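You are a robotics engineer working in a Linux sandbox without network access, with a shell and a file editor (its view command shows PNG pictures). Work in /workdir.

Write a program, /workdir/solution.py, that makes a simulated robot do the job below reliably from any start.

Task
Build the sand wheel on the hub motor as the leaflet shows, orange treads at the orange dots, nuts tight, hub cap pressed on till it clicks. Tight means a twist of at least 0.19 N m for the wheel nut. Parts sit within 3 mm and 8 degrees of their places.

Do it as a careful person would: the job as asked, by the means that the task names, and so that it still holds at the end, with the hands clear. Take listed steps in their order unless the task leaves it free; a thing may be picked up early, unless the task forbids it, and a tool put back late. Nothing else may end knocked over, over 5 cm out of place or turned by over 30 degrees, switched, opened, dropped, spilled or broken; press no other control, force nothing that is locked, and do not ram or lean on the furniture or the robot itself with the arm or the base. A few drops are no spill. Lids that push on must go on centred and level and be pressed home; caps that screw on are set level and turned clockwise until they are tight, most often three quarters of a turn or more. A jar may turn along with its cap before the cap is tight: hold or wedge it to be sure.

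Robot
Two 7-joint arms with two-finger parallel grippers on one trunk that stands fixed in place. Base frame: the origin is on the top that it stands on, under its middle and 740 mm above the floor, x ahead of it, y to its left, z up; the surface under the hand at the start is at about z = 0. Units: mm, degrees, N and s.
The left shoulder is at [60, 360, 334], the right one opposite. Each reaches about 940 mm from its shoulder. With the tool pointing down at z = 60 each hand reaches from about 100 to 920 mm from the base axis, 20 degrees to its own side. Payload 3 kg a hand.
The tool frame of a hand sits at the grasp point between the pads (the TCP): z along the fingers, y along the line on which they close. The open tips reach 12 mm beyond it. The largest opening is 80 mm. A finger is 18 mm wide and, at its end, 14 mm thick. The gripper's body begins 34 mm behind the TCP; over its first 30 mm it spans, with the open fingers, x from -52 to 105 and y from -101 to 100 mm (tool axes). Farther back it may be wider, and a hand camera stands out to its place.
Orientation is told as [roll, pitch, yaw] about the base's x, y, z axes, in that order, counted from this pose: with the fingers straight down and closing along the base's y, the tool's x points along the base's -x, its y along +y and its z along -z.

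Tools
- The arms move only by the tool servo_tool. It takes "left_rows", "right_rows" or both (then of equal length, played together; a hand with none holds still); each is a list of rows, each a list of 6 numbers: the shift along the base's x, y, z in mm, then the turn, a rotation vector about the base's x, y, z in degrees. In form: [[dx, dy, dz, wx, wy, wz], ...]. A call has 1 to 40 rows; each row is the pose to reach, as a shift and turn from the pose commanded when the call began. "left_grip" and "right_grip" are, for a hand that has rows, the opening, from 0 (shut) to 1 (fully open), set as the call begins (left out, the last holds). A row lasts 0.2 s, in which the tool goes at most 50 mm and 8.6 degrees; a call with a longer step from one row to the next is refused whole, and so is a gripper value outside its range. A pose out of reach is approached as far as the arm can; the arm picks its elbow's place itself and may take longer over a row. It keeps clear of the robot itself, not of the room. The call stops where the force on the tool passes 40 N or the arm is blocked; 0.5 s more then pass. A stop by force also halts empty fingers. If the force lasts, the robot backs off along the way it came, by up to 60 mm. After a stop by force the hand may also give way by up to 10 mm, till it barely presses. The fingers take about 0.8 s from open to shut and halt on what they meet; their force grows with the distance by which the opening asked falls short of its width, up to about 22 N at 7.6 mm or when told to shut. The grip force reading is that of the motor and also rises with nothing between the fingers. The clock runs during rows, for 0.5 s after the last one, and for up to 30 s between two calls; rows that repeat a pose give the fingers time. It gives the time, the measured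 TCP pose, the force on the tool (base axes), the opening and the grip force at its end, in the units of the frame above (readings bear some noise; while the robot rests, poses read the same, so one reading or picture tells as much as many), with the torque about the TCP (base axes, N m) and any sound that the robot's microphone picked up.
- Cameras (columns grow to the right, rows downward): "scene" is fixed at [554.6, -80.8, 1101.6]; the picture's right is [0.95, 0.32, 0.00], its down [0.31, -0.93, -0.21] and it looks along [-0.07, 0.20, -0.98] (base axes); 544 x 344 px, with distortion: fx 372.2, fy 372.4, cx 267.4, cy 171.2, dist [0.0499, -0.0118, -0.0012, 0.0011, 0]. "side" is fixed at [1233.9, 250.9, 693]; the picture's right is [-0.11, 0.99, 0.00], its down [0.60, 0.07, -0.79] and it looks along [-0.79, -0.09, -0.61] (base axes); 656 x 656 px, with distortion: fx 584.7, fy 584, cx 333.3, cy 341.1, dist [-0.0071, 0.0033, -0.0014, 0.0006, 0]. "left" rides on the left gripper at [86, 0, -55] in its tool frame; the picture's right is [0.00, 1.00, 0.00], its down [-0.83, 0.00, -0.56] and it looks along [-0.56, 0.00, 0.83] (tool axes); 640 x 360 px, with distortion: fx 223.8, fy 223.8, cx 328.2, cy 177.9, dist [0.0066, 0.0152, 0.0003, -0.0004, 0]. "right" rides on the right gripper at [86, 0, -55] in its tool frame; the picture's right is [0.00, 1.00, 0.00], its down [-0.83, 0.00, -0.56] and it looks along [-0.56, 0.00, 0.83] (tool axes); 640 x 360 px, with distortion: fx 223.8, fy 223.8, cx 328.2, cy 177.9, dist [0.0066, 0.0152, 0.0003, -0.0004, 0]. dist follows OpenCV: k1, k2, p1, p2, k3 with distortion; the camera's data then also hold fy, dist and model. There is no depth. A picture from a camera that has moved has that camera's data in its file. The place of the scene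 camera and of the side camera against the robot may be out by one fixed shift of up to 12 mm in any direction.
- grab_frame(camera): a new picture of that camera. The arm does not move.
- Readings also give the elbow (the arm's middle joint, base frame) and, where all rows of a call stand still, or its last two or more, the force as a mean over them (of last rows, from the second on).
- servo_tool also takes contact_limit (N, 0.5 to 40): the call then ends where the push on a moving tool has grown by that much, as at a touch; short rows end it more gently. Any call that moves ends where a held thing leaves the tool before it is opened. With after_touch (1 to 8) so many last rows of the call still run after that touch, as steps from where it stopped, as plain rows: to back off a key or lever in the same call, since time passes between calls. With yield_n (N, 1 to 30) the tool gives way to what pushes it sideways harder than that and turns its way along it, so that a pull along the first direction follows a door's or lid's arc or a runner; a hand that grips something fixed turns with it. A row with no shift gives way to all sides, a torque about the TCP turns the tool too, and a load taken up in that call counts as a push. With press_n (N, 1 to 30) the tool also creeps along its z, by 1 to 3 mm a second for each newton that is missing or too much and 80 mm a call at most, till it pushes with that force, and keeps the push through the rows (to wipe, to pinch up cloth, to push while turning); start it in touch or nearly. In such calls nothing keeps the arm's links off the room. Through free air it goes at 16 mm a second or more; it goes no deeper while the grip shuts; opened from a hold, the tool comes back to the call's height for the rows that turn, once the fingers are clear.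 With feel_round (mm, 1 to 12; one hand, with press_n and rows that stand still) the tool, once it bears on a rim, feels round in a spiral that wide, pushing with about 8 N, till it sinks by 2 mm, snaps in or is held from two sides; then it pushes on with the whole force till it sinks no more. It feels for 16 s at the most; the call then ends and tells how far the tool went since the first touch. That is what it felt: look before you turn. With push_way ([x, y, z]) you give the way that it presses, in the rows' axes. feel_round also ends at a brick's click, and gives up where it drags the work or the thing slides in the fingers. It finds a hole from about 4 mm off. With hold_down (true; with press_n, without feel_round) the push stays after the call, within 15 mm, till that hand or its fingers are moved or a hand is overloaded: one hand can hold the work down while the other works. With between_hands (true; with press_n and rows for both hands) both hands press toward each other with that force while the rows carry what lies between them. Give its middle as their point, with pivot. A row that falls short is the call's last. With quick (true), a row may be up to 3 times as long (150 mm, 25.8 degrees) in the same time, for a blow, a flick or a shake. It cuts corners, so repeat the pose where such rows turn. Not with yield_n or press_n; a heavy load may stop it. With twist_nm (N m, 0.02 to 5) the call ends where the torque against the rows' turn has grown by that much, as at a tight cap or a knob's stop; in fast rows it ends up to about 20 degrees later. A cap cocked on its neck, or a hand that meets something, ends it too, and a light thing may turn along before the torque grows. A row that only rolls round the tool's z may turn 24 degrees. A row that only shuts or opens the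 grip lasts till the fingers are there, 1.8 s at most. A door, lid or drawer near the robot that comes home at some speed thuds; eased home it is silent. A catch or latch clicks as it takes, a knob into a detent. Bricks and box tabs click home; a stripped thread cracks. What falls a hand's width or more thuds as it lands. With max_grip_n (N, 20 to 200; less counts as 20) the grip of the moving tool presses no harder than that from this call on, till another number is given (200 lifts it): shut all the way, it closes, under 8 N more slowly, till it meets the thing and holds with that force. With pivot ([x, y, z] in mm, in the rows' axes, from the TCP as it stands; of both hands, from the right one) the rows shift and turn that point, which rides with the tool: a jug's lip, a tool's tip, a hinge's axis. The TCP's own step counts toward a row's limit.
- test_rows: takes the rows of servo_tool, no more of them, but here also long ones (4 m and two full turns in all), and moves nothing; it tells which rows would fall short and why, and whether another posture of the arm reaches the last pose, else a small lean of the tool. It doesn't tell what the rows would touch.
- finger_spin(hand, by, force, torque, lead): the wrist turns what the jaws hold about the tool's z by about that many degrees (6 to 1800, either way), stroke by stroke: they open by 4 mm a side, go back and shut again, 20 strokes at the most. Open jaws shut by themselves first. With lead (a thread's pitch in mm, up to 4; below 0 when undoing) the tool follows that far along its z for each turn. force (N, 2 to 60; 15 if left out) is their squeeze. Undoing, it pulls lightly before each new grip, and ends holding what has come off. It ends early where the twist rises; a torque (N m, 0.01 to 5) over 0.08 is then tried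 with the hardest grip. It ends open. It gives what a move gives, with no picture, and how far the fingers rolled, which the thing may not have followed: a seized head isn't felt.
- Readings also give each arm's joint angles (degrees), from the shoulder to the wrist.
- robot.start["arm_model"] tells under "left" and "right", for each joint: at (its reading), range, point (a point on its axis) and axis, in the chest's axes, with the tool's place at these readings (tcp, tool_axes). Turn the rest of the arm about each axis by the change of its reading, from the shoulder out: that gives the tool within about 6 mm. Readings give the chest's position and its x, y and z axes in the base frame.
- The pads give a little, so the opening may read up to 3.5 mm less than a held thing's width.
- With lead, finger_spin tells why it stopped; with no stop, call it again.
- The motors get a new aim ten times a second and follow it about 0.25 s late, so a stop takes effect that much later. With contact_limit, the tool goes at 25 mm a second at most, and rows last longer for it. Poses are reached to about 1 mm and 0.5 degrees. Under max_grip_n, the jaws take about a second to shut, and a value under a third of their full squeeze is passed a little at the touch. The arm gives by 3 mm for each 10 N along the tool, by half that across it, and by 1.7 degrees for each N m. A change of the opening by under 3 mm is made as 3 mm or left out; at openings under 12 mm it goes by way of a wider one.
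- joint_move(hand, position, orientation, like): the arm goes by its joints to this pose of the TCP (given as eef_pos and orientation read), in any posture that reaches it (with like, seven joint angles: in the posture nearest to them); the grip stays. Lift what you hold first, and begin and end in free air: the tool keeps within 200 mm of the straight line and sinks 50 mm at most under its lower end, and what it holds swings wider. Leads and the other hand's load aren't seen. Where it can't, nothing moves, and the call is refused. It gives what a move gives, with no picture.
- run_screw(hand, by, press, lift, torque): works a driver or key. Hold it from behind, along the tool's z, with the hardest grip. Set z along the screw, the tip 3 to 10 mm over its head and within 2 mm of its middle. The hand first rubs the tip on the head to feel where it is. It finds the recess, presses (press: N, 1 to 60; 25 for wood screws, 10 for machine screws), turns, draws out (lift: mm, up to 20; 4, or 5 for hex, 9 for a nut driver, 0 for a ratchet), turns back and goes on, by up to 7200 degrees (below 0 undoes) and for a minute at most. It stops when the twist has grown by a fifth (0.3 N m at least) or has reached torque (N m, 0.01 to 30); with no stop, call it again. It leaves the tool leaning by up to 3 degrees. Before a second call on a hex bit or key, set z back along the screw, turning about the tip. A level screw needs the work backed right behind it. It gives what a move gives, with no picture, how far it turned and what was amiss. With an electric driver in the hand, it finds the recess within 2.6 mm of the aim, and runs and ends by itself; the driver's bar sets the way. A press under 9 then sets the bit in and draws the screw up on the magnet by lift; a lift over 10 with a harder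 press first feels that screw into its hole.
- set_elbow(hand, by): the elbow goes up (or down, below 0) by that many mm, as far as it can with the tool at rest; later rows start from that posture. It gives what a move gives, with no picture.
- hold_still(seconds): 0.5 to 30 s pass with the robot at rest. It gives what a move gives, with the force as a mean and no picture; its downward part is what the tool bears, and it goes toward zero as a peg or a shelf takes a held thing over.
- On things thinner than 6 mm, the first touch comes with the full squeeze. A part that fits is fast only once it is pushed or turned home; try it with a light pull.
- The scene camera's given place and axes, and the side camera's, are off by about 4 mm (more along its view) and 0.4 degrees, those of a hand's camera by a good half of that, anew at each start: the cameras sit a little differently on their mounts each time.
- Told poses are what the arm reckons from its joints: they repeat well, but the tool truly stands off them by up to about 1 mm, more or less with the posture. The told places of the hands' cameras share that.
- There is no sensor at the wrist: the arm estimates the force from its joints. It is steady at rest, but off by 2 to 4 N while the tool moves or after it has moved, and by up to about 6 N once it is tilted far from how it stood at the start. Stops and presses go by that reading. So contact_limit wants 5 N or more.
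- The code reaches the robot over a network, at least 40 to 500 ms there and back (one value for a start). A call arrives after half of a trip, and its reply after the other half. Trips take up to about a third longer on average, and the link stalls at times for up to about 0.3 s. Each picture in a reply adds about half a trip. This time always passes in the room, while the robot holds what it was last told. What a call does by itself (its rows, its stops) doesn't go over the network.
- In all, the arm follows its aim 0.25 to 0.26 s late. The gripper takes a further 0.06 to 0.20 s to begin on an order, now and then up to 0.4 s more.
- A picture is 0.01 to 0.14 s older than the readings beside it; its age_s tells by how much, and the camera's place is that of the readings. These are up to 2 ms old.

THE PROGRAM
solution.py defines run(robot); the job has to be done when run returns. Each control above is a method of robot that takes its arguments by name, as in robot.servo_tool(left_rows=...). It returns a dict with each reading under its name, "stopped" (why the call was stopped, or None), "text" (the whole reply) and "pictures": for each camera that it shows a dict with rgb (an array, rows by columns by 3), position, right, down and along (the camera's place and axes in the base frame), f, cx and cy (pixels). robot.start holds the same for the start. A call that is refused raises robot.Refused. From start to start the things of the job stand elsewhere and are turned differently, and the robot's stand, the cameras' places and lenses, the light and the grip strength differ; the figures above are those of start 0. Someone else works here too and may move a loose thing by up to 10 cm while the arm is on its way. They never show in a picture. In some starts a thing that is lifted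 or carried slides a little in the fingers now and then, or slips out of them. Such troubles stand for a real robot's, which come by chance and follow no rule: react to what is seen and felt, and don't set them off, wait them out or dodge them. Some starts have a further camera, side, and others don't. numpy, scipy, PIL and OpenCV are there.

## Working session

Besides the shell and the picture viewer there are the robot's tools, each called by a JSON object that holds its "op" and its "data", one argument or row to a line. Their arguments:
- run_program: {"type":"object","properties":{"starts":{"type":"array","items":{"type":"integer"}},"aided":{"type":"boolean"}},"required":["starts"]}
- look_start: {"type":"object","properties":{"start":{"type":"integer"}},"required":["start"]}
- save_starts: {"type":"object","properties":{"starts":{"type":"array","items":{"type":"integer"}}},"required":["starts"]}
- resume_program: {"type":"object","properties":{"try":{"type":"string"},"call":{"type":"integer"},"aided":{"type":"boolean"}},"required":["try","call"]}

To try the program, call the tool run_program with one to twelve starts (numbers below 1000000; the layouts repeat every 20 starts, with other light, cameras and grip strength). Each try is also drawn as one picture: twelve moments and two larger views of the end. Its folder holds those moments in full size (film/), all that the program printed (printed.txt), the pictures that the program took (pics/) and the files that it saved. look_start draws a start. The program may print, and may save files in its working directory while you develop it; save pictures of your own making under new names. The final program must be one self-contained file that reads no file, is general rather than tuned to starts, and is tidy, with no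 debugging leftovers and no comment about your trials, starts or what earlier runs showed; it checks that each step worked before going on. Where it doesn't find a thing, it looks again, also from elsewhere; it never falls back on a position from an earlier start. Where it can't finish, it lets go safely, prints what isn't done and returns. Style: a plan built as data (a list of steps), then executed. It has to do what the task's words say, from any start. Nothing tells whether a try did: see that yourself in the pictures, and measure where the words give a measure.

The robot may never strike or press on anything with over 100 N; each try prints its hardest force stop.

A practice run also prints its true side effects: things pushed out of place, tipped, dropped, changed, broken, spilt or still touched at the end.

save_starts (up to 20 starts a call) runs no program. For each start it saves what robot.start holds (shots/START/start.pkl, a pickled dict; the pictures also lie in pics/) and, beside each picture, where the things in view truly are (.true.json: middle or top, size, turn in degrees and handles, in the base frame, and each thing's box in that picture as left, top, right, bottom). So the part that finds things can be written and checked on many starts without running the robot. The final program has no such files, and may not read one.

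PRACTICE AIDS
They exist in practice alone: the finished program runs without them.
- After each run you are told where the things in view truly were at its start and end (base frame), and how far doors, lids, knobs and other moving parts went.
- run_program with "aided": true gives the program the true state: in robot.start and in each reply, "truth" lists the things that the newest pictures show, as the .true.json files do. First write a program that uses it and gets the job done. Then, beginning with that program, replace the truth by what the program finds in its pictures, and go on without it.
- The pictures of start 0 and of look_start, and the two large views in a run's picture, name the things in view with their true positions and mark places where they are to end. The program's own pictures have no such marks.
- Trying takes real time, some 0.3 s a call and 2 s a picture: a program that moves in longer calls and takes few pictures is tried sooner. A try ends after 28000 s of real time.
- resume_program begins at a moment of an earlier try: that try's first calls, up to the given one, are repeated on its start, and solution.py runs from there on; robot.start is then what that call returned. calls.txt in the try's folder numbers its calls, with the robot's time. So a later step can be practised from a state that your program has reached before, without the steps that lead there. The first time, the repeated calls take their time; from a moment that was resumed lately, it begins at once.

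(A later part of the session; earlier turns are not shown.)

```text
truly, at the end (base frame, mm): slotted rim middle [500.0, 11.0, 71.0], turned 180.0 degrees; orange tread middle [436.0, -25.0, 86.0], turned -150.0 degrees; black tread middle [573.0, 24.0, 86.0], turned 10.0 degrees; black tread middle [548.0, 68.0, 86.0], turned 50.0 degrees; orange tread middle [501.0, 85.0, 86.0], turned 90.0 degrees; black tread middle [525.0, -59.0, 86.0], turned -70.0 degrees; black tread middle [474.0, -58.0, 86.0], turned -110.0 degrees; orange tread middle [564.0, -26.0, 86.0], turned -31.0 degrees; black tread middle [453.0, 69.0, 86.0], turned 131.0 degrees; black tread middle [427.0, 25.0, 86.0], turned 170.0 degrees; outer rim middle [500.0, 11.0, 121.0], turned 180.0 degrees; wheel nut middle [500.0, 55.0, 133.0], turned -156.0 degrees; wheel nut middle [462.0, -11.0, 133.0], turned 110.0 degrees; wheel nut middle [538.0, -11.0, 133.0], turned -169.0 degrees; hub cap middle [500.0, 12.0, 140.0], turned 42.0 degrees; wheel leaflet middle [541.0, -270.0, 133.0], turned -179.0 degrees
find the hub motor
calibrate the hand cameras
look for the parts
make room round the motor
put the slotted rim on the studs
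put an orange tread in slot 1
put an orange tread in slot 4
put an orange tread in slot 7
put a black tread in slot 2
put a black tread in slot 3
put a black tread in slot 5
put a black tread in slot 6
put a black tread in slot 8
put a black tread in slot 9
check the treads
put the outer rim on
set nut 1 on its stud
screw nut 1 down
set nut 2 on its stud
screw nut 2 down
set nut 3 on its stud
screw nut 3 down
tighten nut 1
tighten nut 2
tighten nut 3
set the hub cap on
press the hub cap home
clear the hands
The wheel is built.

start 152: the program ran to its end; ended at 2496 s after 940 calls; force stops 0; side effects: none; picture: runs/052_start152/film.png
truly, at the start (base frame, mm): slotted rim middle [778.0, -87.0, 25.0], turned -179.0 degrees; orange tread middle [687.0, 90.0, 41.0], turned 90.0 degrees; black tread middle [770.0, 90.0, 41.0], turned 90.0 degrees; black tread middle [604.0, 89.0, 41.0], turned 90.0 degrees; orange tread middle [607.0, 252.0, 29.0], turned 146.0 degrees; black tread middle [810.0, 155.0, 40.0], turned -3.0 degrees; black tread middle [637.0, 174.0, 40.0], turned 160.0 degrees; orange tread middle [213.0, 89.0, 41.0], turned 90.0 degrees; black tread middle [296.0, 89.0, 41.0], turned 90.0 degrees; black tread middle [130.0, 89.0, 41.0], turned 90.0 degrees; outer rim middle [188.0, -38.0, 23.0], turned 165.0 degrees; wheel nut middle [304.0, 161.0, 23.0], turned 118.0 degrees; wheel nut middle [270.0, 241.0, 12.0], turned 24.0 degrees; wheel nut middle [171.0, 235.0, 12.0], turned -100.0 degrees; hub cap middle [104.0, 214.0, 12.0], turned 50.0 degrees; wheel leaflet middle [426.0, -271.0, 133.0], turned -177.0 degrees
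truly, at the end (base frame, mm): slotted rim middle [449.0, 10.0, 71.0], turned 59.0 degrees; orange tread middle [450.0, 85.0, 86.0], turned 89.0 degrees; black tread middle [376.0, 24.0, 86.0], turned 169.0 degrees; black tread middle [473.0, -59.0, 86.0], turned -71.0 degrees; orange tread middle [384.0, -25.0, 86.0], turned -151.0 degrees; black tread middle [423.0, -59.0, 86.0], turned -111.0 degrees; black tread middle [498.0, 67.0, 86.0], turned 49.0 degrees; orange tread middle [513.0, -27.0, 86.0], turned -31.0 degrees; black tread middle [522.0, 22.0, 86.0], turned 9.0 degrees; black tread middle [402.0, 68.0, 86.0], turned 129.0 degrees; outer rim middle [449.0, 11.0, 121.0], turned -60.0 degrees; wheel nut middle [411.0, -11.0, 133.0], turned 146.0 degrees; wheel nut middle [487.0, -12.0, 133.0], turned -76.0 degrees; wheel nut middle [450.0, 55.0, 133.0], turned -161.0 degrees; hub cap middle [450.0, 11.0, 140.0], turned 163.0 degrees; wheel leaflet middle [426.0, -271.0, 133.0], turned -177.0 degrees
find the hub motor
calibrate the hand cameras
look for the parts
make room round the motor
put the slotted rim on the studs
put an orange tread in slot 1
  trouble: the orange tread slipped out of the left hand at [587. 124. 140.]
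put an orange tread in slot 1
put an orange tread in slot 4
  trouble: the orange tread can't be passed on as it is held; it has to be set down and taken anew
put an orange tread in slot 4
put an orange tread in slot 7
  trouble: the orange tread can't be passed on as it is held; it has to be set down and taken anew
put an orange tread in slot 7
  trouble: the orange tread slipped out of the left hand at [539. 266.  73.]
put an orange tread in slot 7
put a black tread in slot 2
put a black tread in slot 3
put a black tread in slot 5
put a black tread in slot 6
put a black tread in slot 8
put a black tread in slot 9
  trouble: the black tread can't be passed on as it is held; it has to be set down and taken anew
put a black tread in slot 9
  trouble: the black tread slipped out of the left hand at [666.  12. 109.]
put a black tread in slot 9
  trouble: the black tread can't be passed on as it is held; it has to be set down and taken anew
put a black tread in slot 9
check the treads
put the outer rim on
set nut 1 on its stud
screw nut 1 down
set nut 2 on its stud
the wheel nut stopped 10 mm over its seat
screw nut 2 down
set nut 3 on its stud
screw nut 3 down
tighten nut 1
tighten nut 2
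tighten nut 3
set the hub cap on
  trouble: the right hand stopped 5 mm short at the hub cap
set the hub cap on
press the hub cap home
clear the hands
The wheel is built.

start 153: the program ran to its end; ended at 2177 s after 851 calls; force stops 0; side effects: none; picture: runs/052_start153/film.png
truly, at the start (base frame, mm): slotted rim middle [712.0, -38.0, 25.0], turned -160.0 degrees; orange tread middle [687.0, 89.0, 41.0], turned 90.0 degrees; black tread middle [770.0, 89.0, 41.0], turned 90.0 degrees; black tread middle [604.0, 89.0, 41.0], turned 90.0 degrees; orange tread middle [532.0, 117.0, 40.0], turned 140.0 degrees; black tread middle [765.0, 248.0, 14.0], turned 5.0 degrees; black tread middle [670.0, 209.0, 29.0], turned -106.0 degrees; orange tread middle [213.0, 89.0, 41.0], turned 90.0 degrees; black tread middle [296.0, 89.0, 41.0], turned 90.0 degrees; black tread middle [130.0, 89.0, 41.0], turned 90.0 degrees; outer rim middle [188.0, -38.0, 23.0], turned 165.0 degrees; wheel nut middle [315.0, 241.0, 12.0], turned -90.0 degrees; wheel nut middle [245.0, 252.0, 12.0], turned -60.0 degrees; wheel nut middle [196.0, 188.0, 23.0], turned -30.0 degrees; hub cap middle [109.0, 227.0, 12.0], turned 102.0 degrees; wheel leaflet middle [422.0, -275.0, 133.0], turned -172.0 degrees
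truly, at the end (base frame, mm): slotted rim middle [450.0, 10.0, 71.0], turned -61.0 degrees; orange tread middle [386.0, -27.0, 86.0], turned -150.0 degrees; black tread middle [523.0, 21.0, 86.0], turned 10.0 degrees; black tread middle [424.0, -60.0, 86.0], turned -110.0 degrees; orange tread middle [451.0, 84.0, 86.0], turned 89.0 degrees; black tread middle [377.0, 23.0, 86.0], turned 170.0 degrees; black tread middle [475.0, -60.0, 86.0], turned -71.0 degrees; orange tread middle [514.0, -28.0, 86.0], turned -31.0 degrees; black tread middle [498.0, 66.0, 86.0], turned 50.0 degrees; black tread middle [403.0, 67.0, 86.0], turned 130.0 degrees; outer rim middle [449.0, 10.0, 121.0], turned 60.0 degrees; wheel nut middle [488.0, -12.0, 133.0], turned -5.0 degrees; wheel nut middle [411.0, -12.0, 133.0], turned 28.0 degrees; wheel nut middle [450.0, 54.0, 133.0], turned 154.0 degrees; hub cap middle [449.0, 10.0, 140.0], turned 132.0 degrees; wheel leaflet middle [422.0, -275.0, 133.0], turned -172.0 degrees
find the hub motor
calibrate the hand cameras
look for the parts
make room round the motor
put the slotted rim on the studs
put an orange tread in slot 1
put an orange tread in slot 4
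put an orange tread in slot 7
put a black tread in slot 2
  trouble: the black tread slipped out of the left hand at [601.  82. 197.]
put a black tread in slot 2
put a black tread in slot 3
put a black tread in slot 5
put a black tread in slot 6
put a black tread in slot 8
put a black tread in slot 9
check the treads
put the outer rim on
set nut 1 on its stud
screw nut 1 down
set nut 2 on its stud
screw nut 2 down
set nut 3 on its stud
screw nut 3 down
tighten nut 1
tighten nut 2
tighten nut 3
set the hub cap on
the hub cap stopped 6 mm over its seat
press the hub cap home
clear the hands
The wheel is built.

start 154: the program ran to its end; ended at 1031 s after 617 calls; force stops 0; side effects: none; picture: runs/052_start154/film.png
truly, at the start (base frame, mm): slotted rim middle [712.0, -38.0, 25.0], turned -160.0 degrees; orange tread middle [687.0, 89.0, 41.0], turned 90.0 degrees; black tread middle [770.0, 89.0, 41.0], turned 90.0 degrees; black tread middle [559.0, 70.0, 40.0], turned -80.0 degrees; orange tread middle [542.0, 129.0, 25.0], turned 173.0 degrees; black tread middle [757.0, 213.0, 20.0], turned 127.0 degrees; black tread middle [635.0, 125.0, 25.0], turned -170.0 degrees; orange tread middle [213.0, 89.0, 41.0], turned 90.0 degrees; black tread middle [357.0, 75.0, 25.0], turned 10.0 degrees; black tread middle [130.0, 89.0, 41.0], turned 90.0 degrees; outer rim middle [188.0, -38.0, 23.0], turned 165.0 degrees; wheel nut middle [315.0, 152.0, 23.0], turned 180.0 degrees; wheel nut middle [292.0, 236.0, 12.0], turned 91.0 degrees; wheel nut middle [213.0, 208.0, 12.0], turned 174.0 degrees; hub cap middle [33.0, 172.0, 12.0], turned -164.0 degrees; wheel leaflet middle [468.0, -276.0, 133.0], turned 171.0 degrees
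truly, at the end (base frame, mm): slotted rim middle [450.0, 10.0, 71.0], turned 60.0 degrees; orange tread middle [515.0, -27.0, 86.0], turned -30.0 degrees; black tread middle [524.0, 23.0, 86.0], turned 10.0 degrees; black tread middle [657.0, -78.0, 25.0], turned -103.0 degrees; orange tread middle [386.0, -28.0, 86.0], turned -150.0 degrees; black tread middle [403.0, 67.0, 86.0], turned 131.0 degrees; black tread middle [635.0, 125.0, 25.0], turned -170.0 degrees; orange tread middle [451.0, 84.0, 86.0], turned 90.0 degrees; black tread middle [377.0, 23.0, 86.0], turned 169.0 degrees; black tread middle [498.0, 67.0, 86.0], turned 50.0 degrees; outer rim middle [188.0, -38.0, 23.0], turned 165.0 degrees; wheel nut middle [315.0, 152.0, 23.0], turned 180.0 degrees; wheel nut middle [292.0, 236.0, 12.0], turned 91.0 degrees; wheel nut middle [213.0, 208.0, 12.0], turned 174.0 degrees; hub cap middle [33.0, 172.0, 12.0], turned -164.0 degrees; wheel leaflet middle [468.0, -276.0, 133.0], turned 171.0 degrees
find the hub motor
calibrate the hand cameras
look for the parts
make room round the motor
put the slotted rim on the studs
put an orange tread in slot 1
put an orange tread in slot 4
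put an orange tread in slot 7
  trouble: no hand could take the orange tread at [538. 128.  28.]
put an orange tread in slot 7
put a black tread in slot 2
put a black tread in slot 3
  trouble: the black tread slipped out of the right hand at [301.  86. 198.]
put a black tread in slot 3
put a black tread in slot 5
the black tread stopped 10 mm over its seat
put a black tread in slot 6
the black tread stopped 9 mm over its seat
put a black tread in slot 8
  trouble: the black tread can't be passed on as it is held; it has to be set down and taken anew
put a black tread in slot 8
  trouble: the black tread can't be passed on as it is held; it has to be set down and taken anew
put a black tread in slot 8
  trouble: the black tread can't be passed on as it is held; it has to be set down and taken anew
put a black tread in slot 8
  trouble: the black tread can't be passed on as it is held; it has to be set down and taken anew
put a black tread in slot 8
  trouble: the black tread can't be passed on as it is held; it has to be set down and taken anew
put a black tread in slot 8
  trouble: the black tread can't be passed on as it is held; it has to be set down and taken anew
put a black tread in slot 8
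  trouble: the black tread can't be passed on as it is held; it has to be set down and taken anew
put a black tread in slot 8
  trouble: the black tread can't be passed on as it is held; it has to be set down and taken anew
put a black tread in slot 8
  trouble: the black tread can't be passed on as it is held; it has to be set down and taken anew
put a black tread in slot 8
  trouble: the black tread can't be passed on as it is held; it has to be set down and taken anew
put a black tread in slot 8
  trouble: the black tread can't be passed on as it is held; it has to be set down and taken anew
put a black tread in slot 8
  trouble: the black tread can't be passed on as it is held; it has to be set down and taken anew
Not done: put a black tread in slot 8; put a black tread in slot 9; check the treads; put the outer rim on; set nut 1 on its stud; screw nut 1 down; set nut 2 on its stud; screw nut 2 down; set nut 3 on its stud; screw nut 3 down; tighten nut 1; tighten nut 2; tighten nut 3; set the hub cap on; press the hub cap home; clear the hands

start 155: the program ran to its end; ended at 1745 s after 828 calls; force stops 0; side effects: none; picture: runs/052_start155/film.png
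truly, at the start (base frame, mm): slotted rim middle [712.0, -38.0, 25.0], turned -160.0 degrees; orange tread middle [687.0, 89.0, 41.0], turned 90.0 degrees; black tread middle [787.0, 113.0, 40.0], turned -17.0 degrees; black tread middle [604.0, 89.0, 41.0], turned 90.0 degrees; orange tread middle [630.0, 236.0, 29.0], turned 92.0 degrees; black tread middle [775.0, 242.0, 24.0], turned -179.0 degrees; black tread middle [731.0, 244.0, 14.0], turned 70.0 degrees; orange tread middle [213.0, 89.0, 41.0], turned 90.0 degrees; black tread middle [352.0, 65.0, 25.0], turned -146.0 degrees; black tread middle [130.0, 89.0, 41.0], turned 90.0 degrees; outer rim middle [188.0, -38.0, 23.0], turned 165.0 degrees; wheel nut middle [310.0, 132.0, 23.0], turned 97.0 degrees; wheel nut middle [240.0, 202.0, 12.0], turned -85.0 degrees; wheel nut middle [195.0, 152.0, 23.0], turned 180.0 degrees; hub cap middle [77.0, 180.0, 14.0], turned 154.0 degrees; hub motor middle [450.0, 10.0, 71.0], turned 180.0 degrees
truly, at the end (base frame, mm): slotted rim middle [450.0, 11.0, 71.0], turned -180.0 degrees; orange tread middle [386.0, -26.0, 86.0], turned -150.0 degrees; black tread middle [377.0, 23.0, 86.0], turned 169.0 degrees; black tread middle [402.0, 68.0, 86.0], turned 131.0 degrees; orange tread middle [450.0, 85.0, 86.0], turned 90.0 degrees; black tread middle [497.0, 68.0, 86.0], turned 50.0 degrees; black tread middle [523.0, 24.0, 86.0], turned 10.0 degrees; orange tread middle [514.0, -27.0, 86.0], turned -30.0 degrees; black tread middle [475.0, -59.0, 86.0], turned -69.0 degrees; black tread middle [425.0, -59.0, 86.0], turned -110.0 degrees; outer rim middle [451.0, 10.0, 121.0], turned -180.0 degrees; wheel nut middle [412.0, -11.0, 133.0], turned 110.0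 degrees; wheel nut middle [450.0, 54.0, 133.0], turned 167.0 degrees; wheel nut middle [488.0, -12.0, 133.0], turned -66.0 degrees; hub cap middle [451.0, 10.0, 139.0], turned 144.0 degrees; wheel leaflet middle [387.0, -250.0, 133.0], turned 177.0 degrees
find the hub motor
calibrate the hand cameras
look for the parts
make room round the motor
put the slotted rim on the studs
put an orange tread in slot 1
put an orange tread in slot 4
put an orange tread in slot 7
put a black tread in slot 2
put a black tread in slot 3
put a black tread in slot 5
put a black tread in slot 6
put a black tread in slot 8
  trouble: the black tread can't be passed on as it is held; it has to be set down and taken anew
put a black tread in slot 8
put a black tread in slot 9
  trouble: the black tread can't be passed on as it is held; it has to be set down and taken anew
put a black tread in slot 9
check the treads
put the outer rim on
set nut 1 on its stud
screw nut 1 down
set nut 2 on its stud
the wheel nut stopped 9 mm over its seat
the wheel nut stopped 10 mm over its seat
the wheel nut stopped 9 mm over its seat
screw nut 2 down
set nut 3 on its stud
screw nut 3 down
tighten nut 1
tighten nut 2
tighten nut 3
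set the hub cap on
press the hub cap home
clear the hands
The wheel is built.

start 156: the program ran to its end; ended at 2729 s after 1000 calls; force stops 0; side effects: none; picture: runs/052_start156/film.png
truly, at the start (base frame, mm): slotted rim middle [762.0, -38.0, 25.0], turned -160.0 degrees; orange tread middle [740.0, 131.0, 34.0], turned -92.0 degrees; black tread middle [820.0, 89.0, 41.0], turned 90.0 degrees; black tread middle [654.0, 89.0, 41.0], turned 90.0 degrees; orange tread middle [680.0, 254.0, 14.0], turned -150.0 degrees; black tread middle [800.0, 248.0, 14.0], turned -100.0 degrees; black tread middle [738.0, 189.0, 23.0], turned -133.0 degrees; orange tread middle [263.0, 89.0, 41.0], turned 90.0 degrees; black tread middle [346.0, 89.0, 41.0], turned 90.0 degrees; black tread middle [180.0, 89.0, 41.0], turned 90.0 degrees; outer rim middle [238.0, -38.0, 23.0], turned 165.0 degrees; wheel nut middle [349.0, 163.0, 23.0], turned 172.0 degrees; wheel nut middle [318.0, 238.0, 12.0], turned 11.0 degrees; wheel nut middle [270.0, 223.0, 12.0], turned -65.0 degrees; hub cap middle [169.0, 212.0, 12.0], turned -172.0 degrees; wheel leaflet middle [501.0, -264.0, 133.0], turned 177.0 degrees
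truly, at the end (base frame, mm): slotted rim middle [500.0, 10.0, 71.0], turned -61.0 degrees; orange tread middle [564.0, -27.0, 86.0], turned -31.0 degrees; black tread middle [549.0, 67.0, 86.0], turned 50.0 degrees; black tread middle [475.0, -59.0, 86.0], turned -111.0 degrees; orange tread middle [501.0, 84.0, 86.0], turned 89.0 degrees; black tread middle [454.0, 68.0, 86.0], turned 130.0 degrees; black tread middle [427.0, 24.0, 86.0], turned 171.0 degrees; orange tread middle [436.0, -26.0, 86.0], turned -150.0 degrees; black tread middle [525.0, -60.0, 86.0], turned -71.0 degrees; black tread middle [574.0, 22.0, 86.0], turned 10.0 degrees; outer rim middle [501.0, 10.0, 121.0], turned -180.0 degrees; wheel nut middle [500.0, 54.0, 133.0], turned 47.0 degrees; wheel nut middle [462.0, -12.0, 133.0], turned -82.0 degrees; wheel nut middle [538.0, -12.0, 133.0], turned 150.0 degrees; hub cap middle [501.0, 10.0, 139.0], turned -130.0 degrees; wheel leaflet middle [501.0, -264.0, 133.0], turned 177.0 degrees
find the hub motor
calibrate the hand cameras
look for the parts
make room round the motor
put the slotted rim on the studs
put an orange tread in slot 1
put an orange tread in slot 4
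put an orange tread in slot 7
put a black tread in slot 2
the black tread stopped 11 mm over its seat
the black tread stopped 6 mm over its seat
the black tread stopped 13 mm over its seat
put a black tread in slot 3
put a black tread in slot 5
put a black tread in slot 6
the black tread stopped 9 mm over its seat
put a black tread in slot 8
  trouble: the black tread slipped out of the left hand at [801. 252.  60.]
put a black tread in slot 8
  trouble: the black tread can't be passed on as it is held; it has to be set down and taken anew
put a black tread in slot 8
put a black tread in slot 9
  trouble: the black tread can't be passed on as it is held; it has to be set down and taken anew
put a black tread in slot 9
check the treads
put the outer rim on
  trouble: the outer rim slipped out of the left hand at [238. -39.  71.]
put the outer rim on
set nut 1 on its stud
screw nut 1 down
set nut 2 on its stud
screw nut 2 down
set nut 3 on its stud
screw nut 3 down
tighten nut 1
tighten nut 2
tighten nut 3
set the hub cap on
  trouble: the hub cap slipped out of the right hand at [358. 128. 138.]
set the hub cap on
press the hub cap home
clear the hands
The wheel is built.

start 157: the program ran to its end; ended at 1859 s after 803 calls; force stops 0; side effects: none; picture: runs/052_start157/film.png
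truly, at the start (base frame, mm): slotted rim middle [712.0, -38.0, 25.0], turned -160.0 degrees; orange tread middle [687.0, 90.0, 41.0], turned 90.0 degrees; black tread middle [770.0, 90.0, 41.0], turned 90.0 degrees; black tread middle [556.0, 65.0, 40.0], turned 137.0 degrees; orange tread middle [601.0, 230.0, 14.0], turned 71.0 degrees; black tread middle [799.0, 188.0, 40.0], turned 103.0 degrees; black tread middle [663.0, 211.0, 29.0], turned 69.0 degrees; orange tread middle [213.0, 89.0, 41.0], turned 90.0 degrees; black tread middle [296.0, 89.0, 41.0], turned 90.0 degrees; black tread middle [130.0, 89.0, 41.0], turned 90.0 degrees; outer rim middle [188.0, -38.0, 23.0], turned 165.0 degrees; wheel nut middle [318.0, 178.0, 23.0], turned -150.0 degrees; wheel nut middle [273.0, 216.0, 12.0], turned -80.0 degrees; wheel nut middle [166.0, 250.0, 12.0], turned 51.0 degrees; hub cap middle [80.0, 235.0, 12.0], turned 89.0 degrees; wheel leaflet middle [435.0, -274.0, 133.0], turned 178.0 degrees
truly, at the end (base frame, mm): slotted rim middle [451.0, 10.0, 71.0], turned 59.0 degrees; orange tread middle [515.0, -29.0, 86.0], turned -31.0 degrees; black tread middle [500.0, 65.0, 86.0], turned 49.0 degrees; black tread middle [475.0, -61.0, 86.0], turned -72.0 degrees; orange tread middle [386.0, -26.0, 86.0], turned -151.0 degrees; black tread middle [378.0, 24.0, 86.0], turned 169.0 degrees; black tread middle [525.0, 21.0, 86.0], turned 9.0 degrees; orange tread middle [453.0, 84.0, 86.0], turned 88.0 degrees; black tread middle [405.0, 68.0, 86.0], turned 130.0 degrees; black tread middle [424.0, -59.0, 86.0], turned -112.0 degrees; outer rim middle [451.0, 10.0, 121.0], turned 179.0 degrees; wheel nut middle [452.0, 54.0, 133.0], turned 138.0 degrees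; wheel nut middle [412.0, -11.0, 133.0], turned 116.0 degrees; wheel nut middle [488.0, -13.0, 133.0], turned 19.0 degrees; hub cap middle [451.0, 10.0, 139.0], turned 30.0 degrees; wheel leaflet middle [435.0, -274.0, 133.0], turned 178.0 degrees
find the hub motor
calibrate the hand cameras
look for the parts
make room round the motor
put the slotted rim on the studs
put an orange tread in slot 1
put an orange tread in slot 4
put an orange tread in slot 7
  trouble: the orange tread can't be passed on as it is held; it has to be set down and taken anew
put an orange tread in slot 7
put a black tread in slot 2
put a black tread in slot 3
put a black tread in slot 5
the black tread stopped 9 mm over its seat
put a black tread in slot 6
the black tread stopped 8 mm over its seat
put a black tread in slot 8
put a black tread in slot 9
check the treads
put the outer rim on
set nut 1 on its stud
screw nut 1 down
set nut 2 on its stud
screw nut 2 down
set nut 3 on its stud
the wheel nut stopped 9 mm over its seat
the wheel nut stopped 9 mm over its seat
screw nut 3 down
tighten nut 1
tighten nut 2
tighten nut 3
set the hub cap on
press the hub cap home
clear the hands
The wheel is built.

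start 158: the program ran to its end; ended at 2141 s after 1172 calls; force stops 4, the hardest at 73 N; side effects: none; picture: runs/052_start158/film.png
truly, at the start (base frame, mm): slotted rim middle [712.0, -38.0, 25.0], turned -160.0 degrees; orange tread middle [687.0, 89.0, 41.0], turned 90.0 degrees; black tread middle [770.0, 89.0, 41.0], turned 90.0 degrees; black tread middle [568.0, 47.0, 40.0], turned 90.0 degrees; orange tread middle [506.0, 151.0, 40.0], turned 110.0 degrees; black tread middle [716.0, 170.0, 31.0], turned -118.0 degrees; black tread middle [624.0, 218.0, 14.0], turned -131.0 degrees; orange tread middle [213.0, 89.0, 41.0], turned 90.0 degrees; black tread middle [352.0, 69.0, 25.0], turned 21.0 degrees; black tread middle [130.0, 89.0, 41.0], turned 90.0 degrees; outer rim middle [188.0, -38.0, 23.0], turned 165.0 degrees; wheel nut middle [315.0, 152.0, 23.0], turned 180.0 degrees; wheel nut middle [299.0, 250.0, 12.0], turned -136.0 degrees; wheel nut middle [157.0, 203.0, 12.0], turned 11.0 degrees; hub cap middle [85.0, 203.0, 14.0], turned -48.0 degrees; wheel leaflet middle [414.0, -287.0, 133.0], turned -180.0 degrees
truly, at the end (base frame, mm): slotted rim middle [655.0, 3.0, 76.0], turned 82.0 degrees; orange tread middle [729.0, -9.0, 90.0], turned -8.0 degrees; black tread middle [718.0, 40.0, 93.0], turned 32.0 degrees; black tread middle [590.0, 37.0, 93.0], turned 152.0 degrees; orange tread middle [609.0, -56.0, 87.0], turned -128.0 degrees; black tread middle [658.0, -72.0, 86.0], turned -88.0 degrees; black tread middle [705.0, -53.0, 87.0], turned -48.0 degrees; orange tread middle [628.0, 71.0, 95.0], turned 111.0 degrees; black tread middle [583.0, -13.0, 90.0], turned -169.0 degrees; black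 tread middle [678.0, 72.0, 95.0], turned 72.0 degrees; outer rim middle [655.0, -1.0, 126.0], turned -39.0 degrees; wheel nut middle [628.0, -36.0, 135.0], turned -70.0 degrees; wheel nut middle [699.0, -8.0, 137.0], turned 54.0 degrees; wheel nut middle [639.0, 39.0, 146.0], turned 128.0 degrees; hub cap middle [84.0, 203.0, 14.0], turned -48.0 degrees; wheel leaflet middle [414.0, -287.0, 133.0], turned -180.0 degrees
treads
put the outer rim on
  trouble: the outer rim slipped out of the left hand at [224. -45. 125.]
put the outer rim on
set nut 1 on its stud
the wheel nut stopped 9 mm over its seat
screw nut 1 down
set nut 2 on its stud
  trouble: the wheel nut slipped out of the right hand at [398. 157. 137.]
set nut 2 on its stud
  trouble: the wheel nut slipped out of the right hand at [431. 113. 139.]
set nut 2 on its stud
the wheel nut stopped 10 mm over its seat
screw nut 2 down
set nut 3 on its stud
the wheel nut stopped 10 mm over its seat
the wheel nut stopped 10 mm over its seat
the wheel nut stopped 11 mm over its seat
the wheel nut stopped 10 mm over its seat
  trouble: the wheel nut does not go in
set nut 3 on its stud
  trouble: the wheel nut slipped out of the left hand at [452.  54. 175.]
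set nut 3 on its stud
  trouble: the wheel nut slipped out of the left hand at [447.  73. 188.]
set nut 3 on its stud
  trouble: the wheel nut slipped out of the left hand at [481.  50. 192.]
set nut 3 on its stud
  trouble: the wheel nut slipped out of the left hand at [524.  50. 192.]
set nut 3 on its stud
  trouble: the wheel nut slipped out of the left hand at [580.  35. 188.]
set nut 3 on its stud
  trouble: the wheel nut slipped out of the left hand at [618.  28. 199.]
set nut 3 on its stud
  trouble: the wheel nut slipped out of the left hand at [675.  18. 189.]
set nut 3 on its stud
  trouble: the right hand did not get to [630.  -1.  86.]: stopped in row 3 (right hand): the force on the tool passed its limit at 46 N (the readings are from after the stop); the commanded pose is now the measured one
set nut 3 on its stud
  trouble: the left hand did not get to [630.  -1.  86.]: stopped in row 4 (left hand): the force on the tool passed its limit at 73 N (the readings are from after the stop); the commanded pose is now the measured one
set nut 3 on its stud
  trouble: the left hand did not get to [632.  -5.  85.]: stopped in row 2 (left hand): the force on the tool passed its limit at 40 N (the readings are from after the stop); the commanded pose is now the measured one
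set nut 3 on its stud
  trouble: the right hand did not get to [632.  -5.  85.]: stopped in row 5 (right hand): the force on the tool passed its limit at 55 N (the readings are from after the stop); the commanded pose is now the measured one
Not done: set nut 3 on its stud; screw nut 3 down; tighten nut 1; tighten nut 2; tighten nut 3; set the hub cap on; press the hub cap home; clear the hands

start 159: the program ran to its end; ended at 2055 s after 822 calls; force stops 0; side effects: none; picture: runs/052_start159/film.png
truly, at the start (base frame, mm): slotted rim middle [712.0, -38.0, 25.0], turned -160.0 degrees; orange tread middle [687.0, 90.0, 41.0], turned 90.0 degrees; black tread middle [772.0, 139.0, 32.0], turned 157.0 degrees; black tread middle [604.0, 89.0, 41.0], turned 90.0 degrees; orange tread middle [589.0, 277.0, 14.0], turned 25.0 degrees; black tread middle [782.0, 237.0, 24.0], turned -140.0 degrees; black tread middle [660.0, 253.0, 14.0], turned -18.0 degrees; orange tread middle [213.0, 89.0, 41.0], turned 90.0 degrees; black tread middle [296.0, 89.0, 41.0], turned 90.0 degrees; black tread middle [130.0, 89.0, 41.0], turned 90.0 degrees; outer rim middle [188.0, -38.0, 23.0], turned 165.0 degrees; wheel nut middle [275.0, 224.0, 12.0], turned -23.0 degrees; wheel nut middle [255.0, 152.0, 23.0], turned -180.0 degrees; wheel nut middle [183.0, 230.0, 13.0], turned 14.0 degrees; hub cap middle [83.0, 235.0, 12.0], turned 159.0 degrees; hub motor middle [450.0, 10.0, 71.0], turned -180.0 degrees
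truly, at the end (base frame, mm): slotted rim middle [449.0, 9.0, 71.0], turned -60.0 degrees; orange tread middle [385.0, -28.0, 86.0], turned -150.0 degrees; black tread middle [376.0, 22.0, 86.0], turned 169.0 degrees; black tread middle [423.0, -61.0, 86.0], turned -109.0 degrees; orange tread middle [450.0, 83.0, 86.0], turned 90.0 degrees; black tread middle [402.0, 66.0, 86.0], turned 130.0 degrees; black tread middle [497.0, 65.0, 86.0], turned 49.0 degrees; orange tread middle [513.0, -29.0, 86.0], turned -31.0 degrees; black tread middle [474.0, -61.0, 86.0], turned -70.0 degrees; black tread middle [523.0, 22.0, 86.0], turned 10.0 degrees; outer rim middle [449.0, 9.0, 121.0], turned 59.0 degrees; wheel nut middle [487.0, -13.0, 133.0], turned 176.0 degrees; wheel nut middle [450.0, 53.0, 133.0], turned 136.0 degrees; wheel nut middle [411.0, -13.0, 133.0], turned -156.0 degrees; hub cap middle [449.0, 9.0, 139.0], turned -135.0 degrees; wheel leaflet middle [422.0, -280.0, 133.0], turned 176.0 degrees
find the hub motor
calibrate the hand cameras
look for the parts
make room round the motor
put the slotted rim on the studs
put an orange tread in slot 1
put an orange tread in slot 4
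put an orange tread in slot 7
put a black tread in slot 2
put a black tread in slot 3
put a black tread in slot 5
put a black tread in slot 6
put a black tread in slot 8
put a black tread in slot 9
  trouble: the black tread can't be passed on as it is held; it has to be set down and taken anew
put a black tread in slot 9
check the treads
put the outer rim on
set nut 1 on its stud
screw nut 1 down
set nut 2 on its stud
screw nut 2 down
set nut 3 on its stud
screw nut 3 down
tighten nut 1
tighten nut 2
tighten nut 3
set the hub cap on
press the hub cap home
clear the hands
The wheel is built.
```

```bash
cd /workdir; ls; ls runs | tail -20; cat runs/052_start158/printed.txt; echo ------; cat runs/052_start154/printed.txt; wc -l src/*
```

```text
__pycache__
dev
pics
runs
shots
solution.py
src
start0
view
048_start132
048_start133
048_start134
048_start136
048_start137
048_start139
050_start134
051_start134
052_start148
052_start149
052_start150
052_start151
052_start152
052_start153
052_start154
052_start155
052_start156
052_start157
052_start158
052_start159
find the hub motor
calibrate the hand cameras
look for the parts
make room round the motor
put the slotted rim on the studs
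put an orange tread in slot 1
  trouble: the orange tread slipped out of the right hand at [507. 146.  94.]
put an orange tread in slot 1
put an orange tread in slot 4
put an orange tread in slot 7
put a black tread in slot 2
put a black tread in slot 3
put a black tread in slot 5
put a black tread in slot 6
  trouble: the black tread slipped out of the right hand at [420. 264.  68.]
put a black tread in slot 6
put a black tread in slot 8
put a black tread in slot 9
  trouble: the black tread at [620. 220.  18.] is not as it was seen before
put a black tread in slot 9
check the treads
put the outer rim on
  trouble: the outer rim slipped out of the left hand at [224. -45. 125.]
put the outer rim on
set nut 1 on its stud
the wheel nut stopped 9 mm over its seat
screw nut 1 down
set nut 2 on its stud
  trouble: the wheel nut slipped out of the right hand at [398. 157. 137.]
set nut 2 on its stud
  trouble: the wheel nut slipped out of the right hand at [431. 113. 139.]
set nut 2 on its stud
the wheel nut stopped 10 mm over its seat
screw nut 2 down
set nut 3 on its stud
the wheel nut stopped 10 mm over its seat
the wheel nut stopped 10 mm over its seat
the wheel nut stopped 11 mm over its seat
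the wheel nut stopped 10 mm over its seat
  trouble: the wheel nut does not go in
set nut 3 on its stud
  trouble: the wheel nut slipped out of the left hand at [452.  54. 175.]
set nut 3 on its stud
  trouble: the wheel nut slipped out of the left hand at [447.  73. 188.]
set nut 3 on its stud
  trouble: the wheel nut slipped out of the left hand at [481.  50. 192.]
set nut 3 on its stud
  trouble: the wheel nut slipped out of the left hand at [524.  50. 192.]
set nut 3 on its stud
  trouble: the wheel nut slipped out of the left hand at [580.  35. 188.]
set nut 3 on its stud
  trouble: the wheel nut slipped out of the left hand at [618.  28. 199.]
set nut 3 on its stud
  trouble: the wheel nut slipped out of the left hand at [675.  18. 189.]
set nut 3 on its stud
  trouble: the right hand did not get to [630.  -1.  86.]: stopped in row 3 (right hand): the force on the tool passed its limit at 46 N (the readings are from after the stop); the commanded pose is now the measured one
set nut 3 on its stud
  trouble: the left hand did not get to [630.  -1.  86.]: stopped in row 4 (left hand): the force on the tool passed its limit at 73 N (the readings are from after the stop); the commanded pose is now the measured one
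set nut 3 on its stud
  trouble: the left hand did not get to [632.  -5.  85.]: stopped in row 2 (left hand): the force on the tool passed its limit at 40 N (the readings are from after the stop); the commanded pose is now the measured one
set nut 3 on its stud
  trouble: the right hand did not get to [632.  -5.  85.]: stopped in row 5 (right hand): the force on the tool passed its limit at 55 N (the readings are from after the stop); the commanded pose is now the measured one
Not done: set nut 3 on its stud; screw nut 3 down; tighten nut 1; tighten nut 2; tighten nut 3; set the hub cap on; press the hub cap home; clear the hands
------
find the hub motor
calibrate the hand cameras
look for the parts
make room round the motor
put the slotted rim on the studs
put an orange tread in slot 1
put an orange tread in slot 4
put an orange tread in slot 7
  trouble: no hand could take the orange tread at [538. 128.  28.]
put an orange tread in slot 7
put a black tread in slot 2
put a black tread in slot 3
  trouble: the black tread slipped out of the right hand at [301.  86. 198.]
put a black tread in slot 3
put a black tread in slot 5
the black tread stopped 10 mm over its seat
put a black tread in slot 6
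the black tread stopped 9 mm over its seat
put a black tread in slot 8
  trouble: the black tread can't be passed on as it is held; it has to be set down and taken anew
put a black tread in slot 8
  trouble: the black tread can't be passed on as it is held; it has to be set down and taken anew
put a black tread in slot 8
  trouble: the black tread can't be passed on as it is held; it has to be set down and taken anew
put a black tread in slot 8
  trouble: the black tread can't be passed on as it is held; it has to be set down and taken anew
put a black tread in slot 8
  trouble: the black tread can't be passed on as it is held; it has to be set down and taken anew
put a black tread in slot 8
  trouble: the black tread can't be passed on as it is held; it has to be set down and taken anew
put a black tread in slot 8
  trouble: the black tread can't be passed on as it is held; it has to be set down and taken anew
put a black tread in slot 8
  trouble: the black tread can't be passed on as it is held; it has to be set down and taken anew
put a black tread in slot 8
  trouble: the black tread can't be passed on as it is held; it has to be set down and taken anew
put a black tread in slot 8
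  trouble: the black tread can't be passed on as it is held; it has to be set down and taken anew
put a black tread in slot 8
  trouble: the black tread can't be passed on as it is held; it has to be set down and taken anew
put a black tread in slot 8
  trouble: the black tread can't be passed on as it is held; it has to be set down and taken anew
Not done: put a black tread in slot 8; put a black tread in slot 9; check the treads; put the outer rim on; set nut 1 on its stud; screw nut 1 down; set nut 2 on its stud; screw nut 2 down; set nut 3 on its stud; screw nut 3 down; tighten nut 1; tighten nut 2; tighten nut 3; set the hub cap on; press the hub cap home; clear the hands
   107 src/a_geom.py
   262 src/b_shapes.py
   135 src/c_view.py
   268 src/d_find.py
   208 src/e_arm.py
   226 src/f_bench.py
   236 src/g_plan.py
   538 src/h_job.py
    77 src/z_run.py
  2057 total
```

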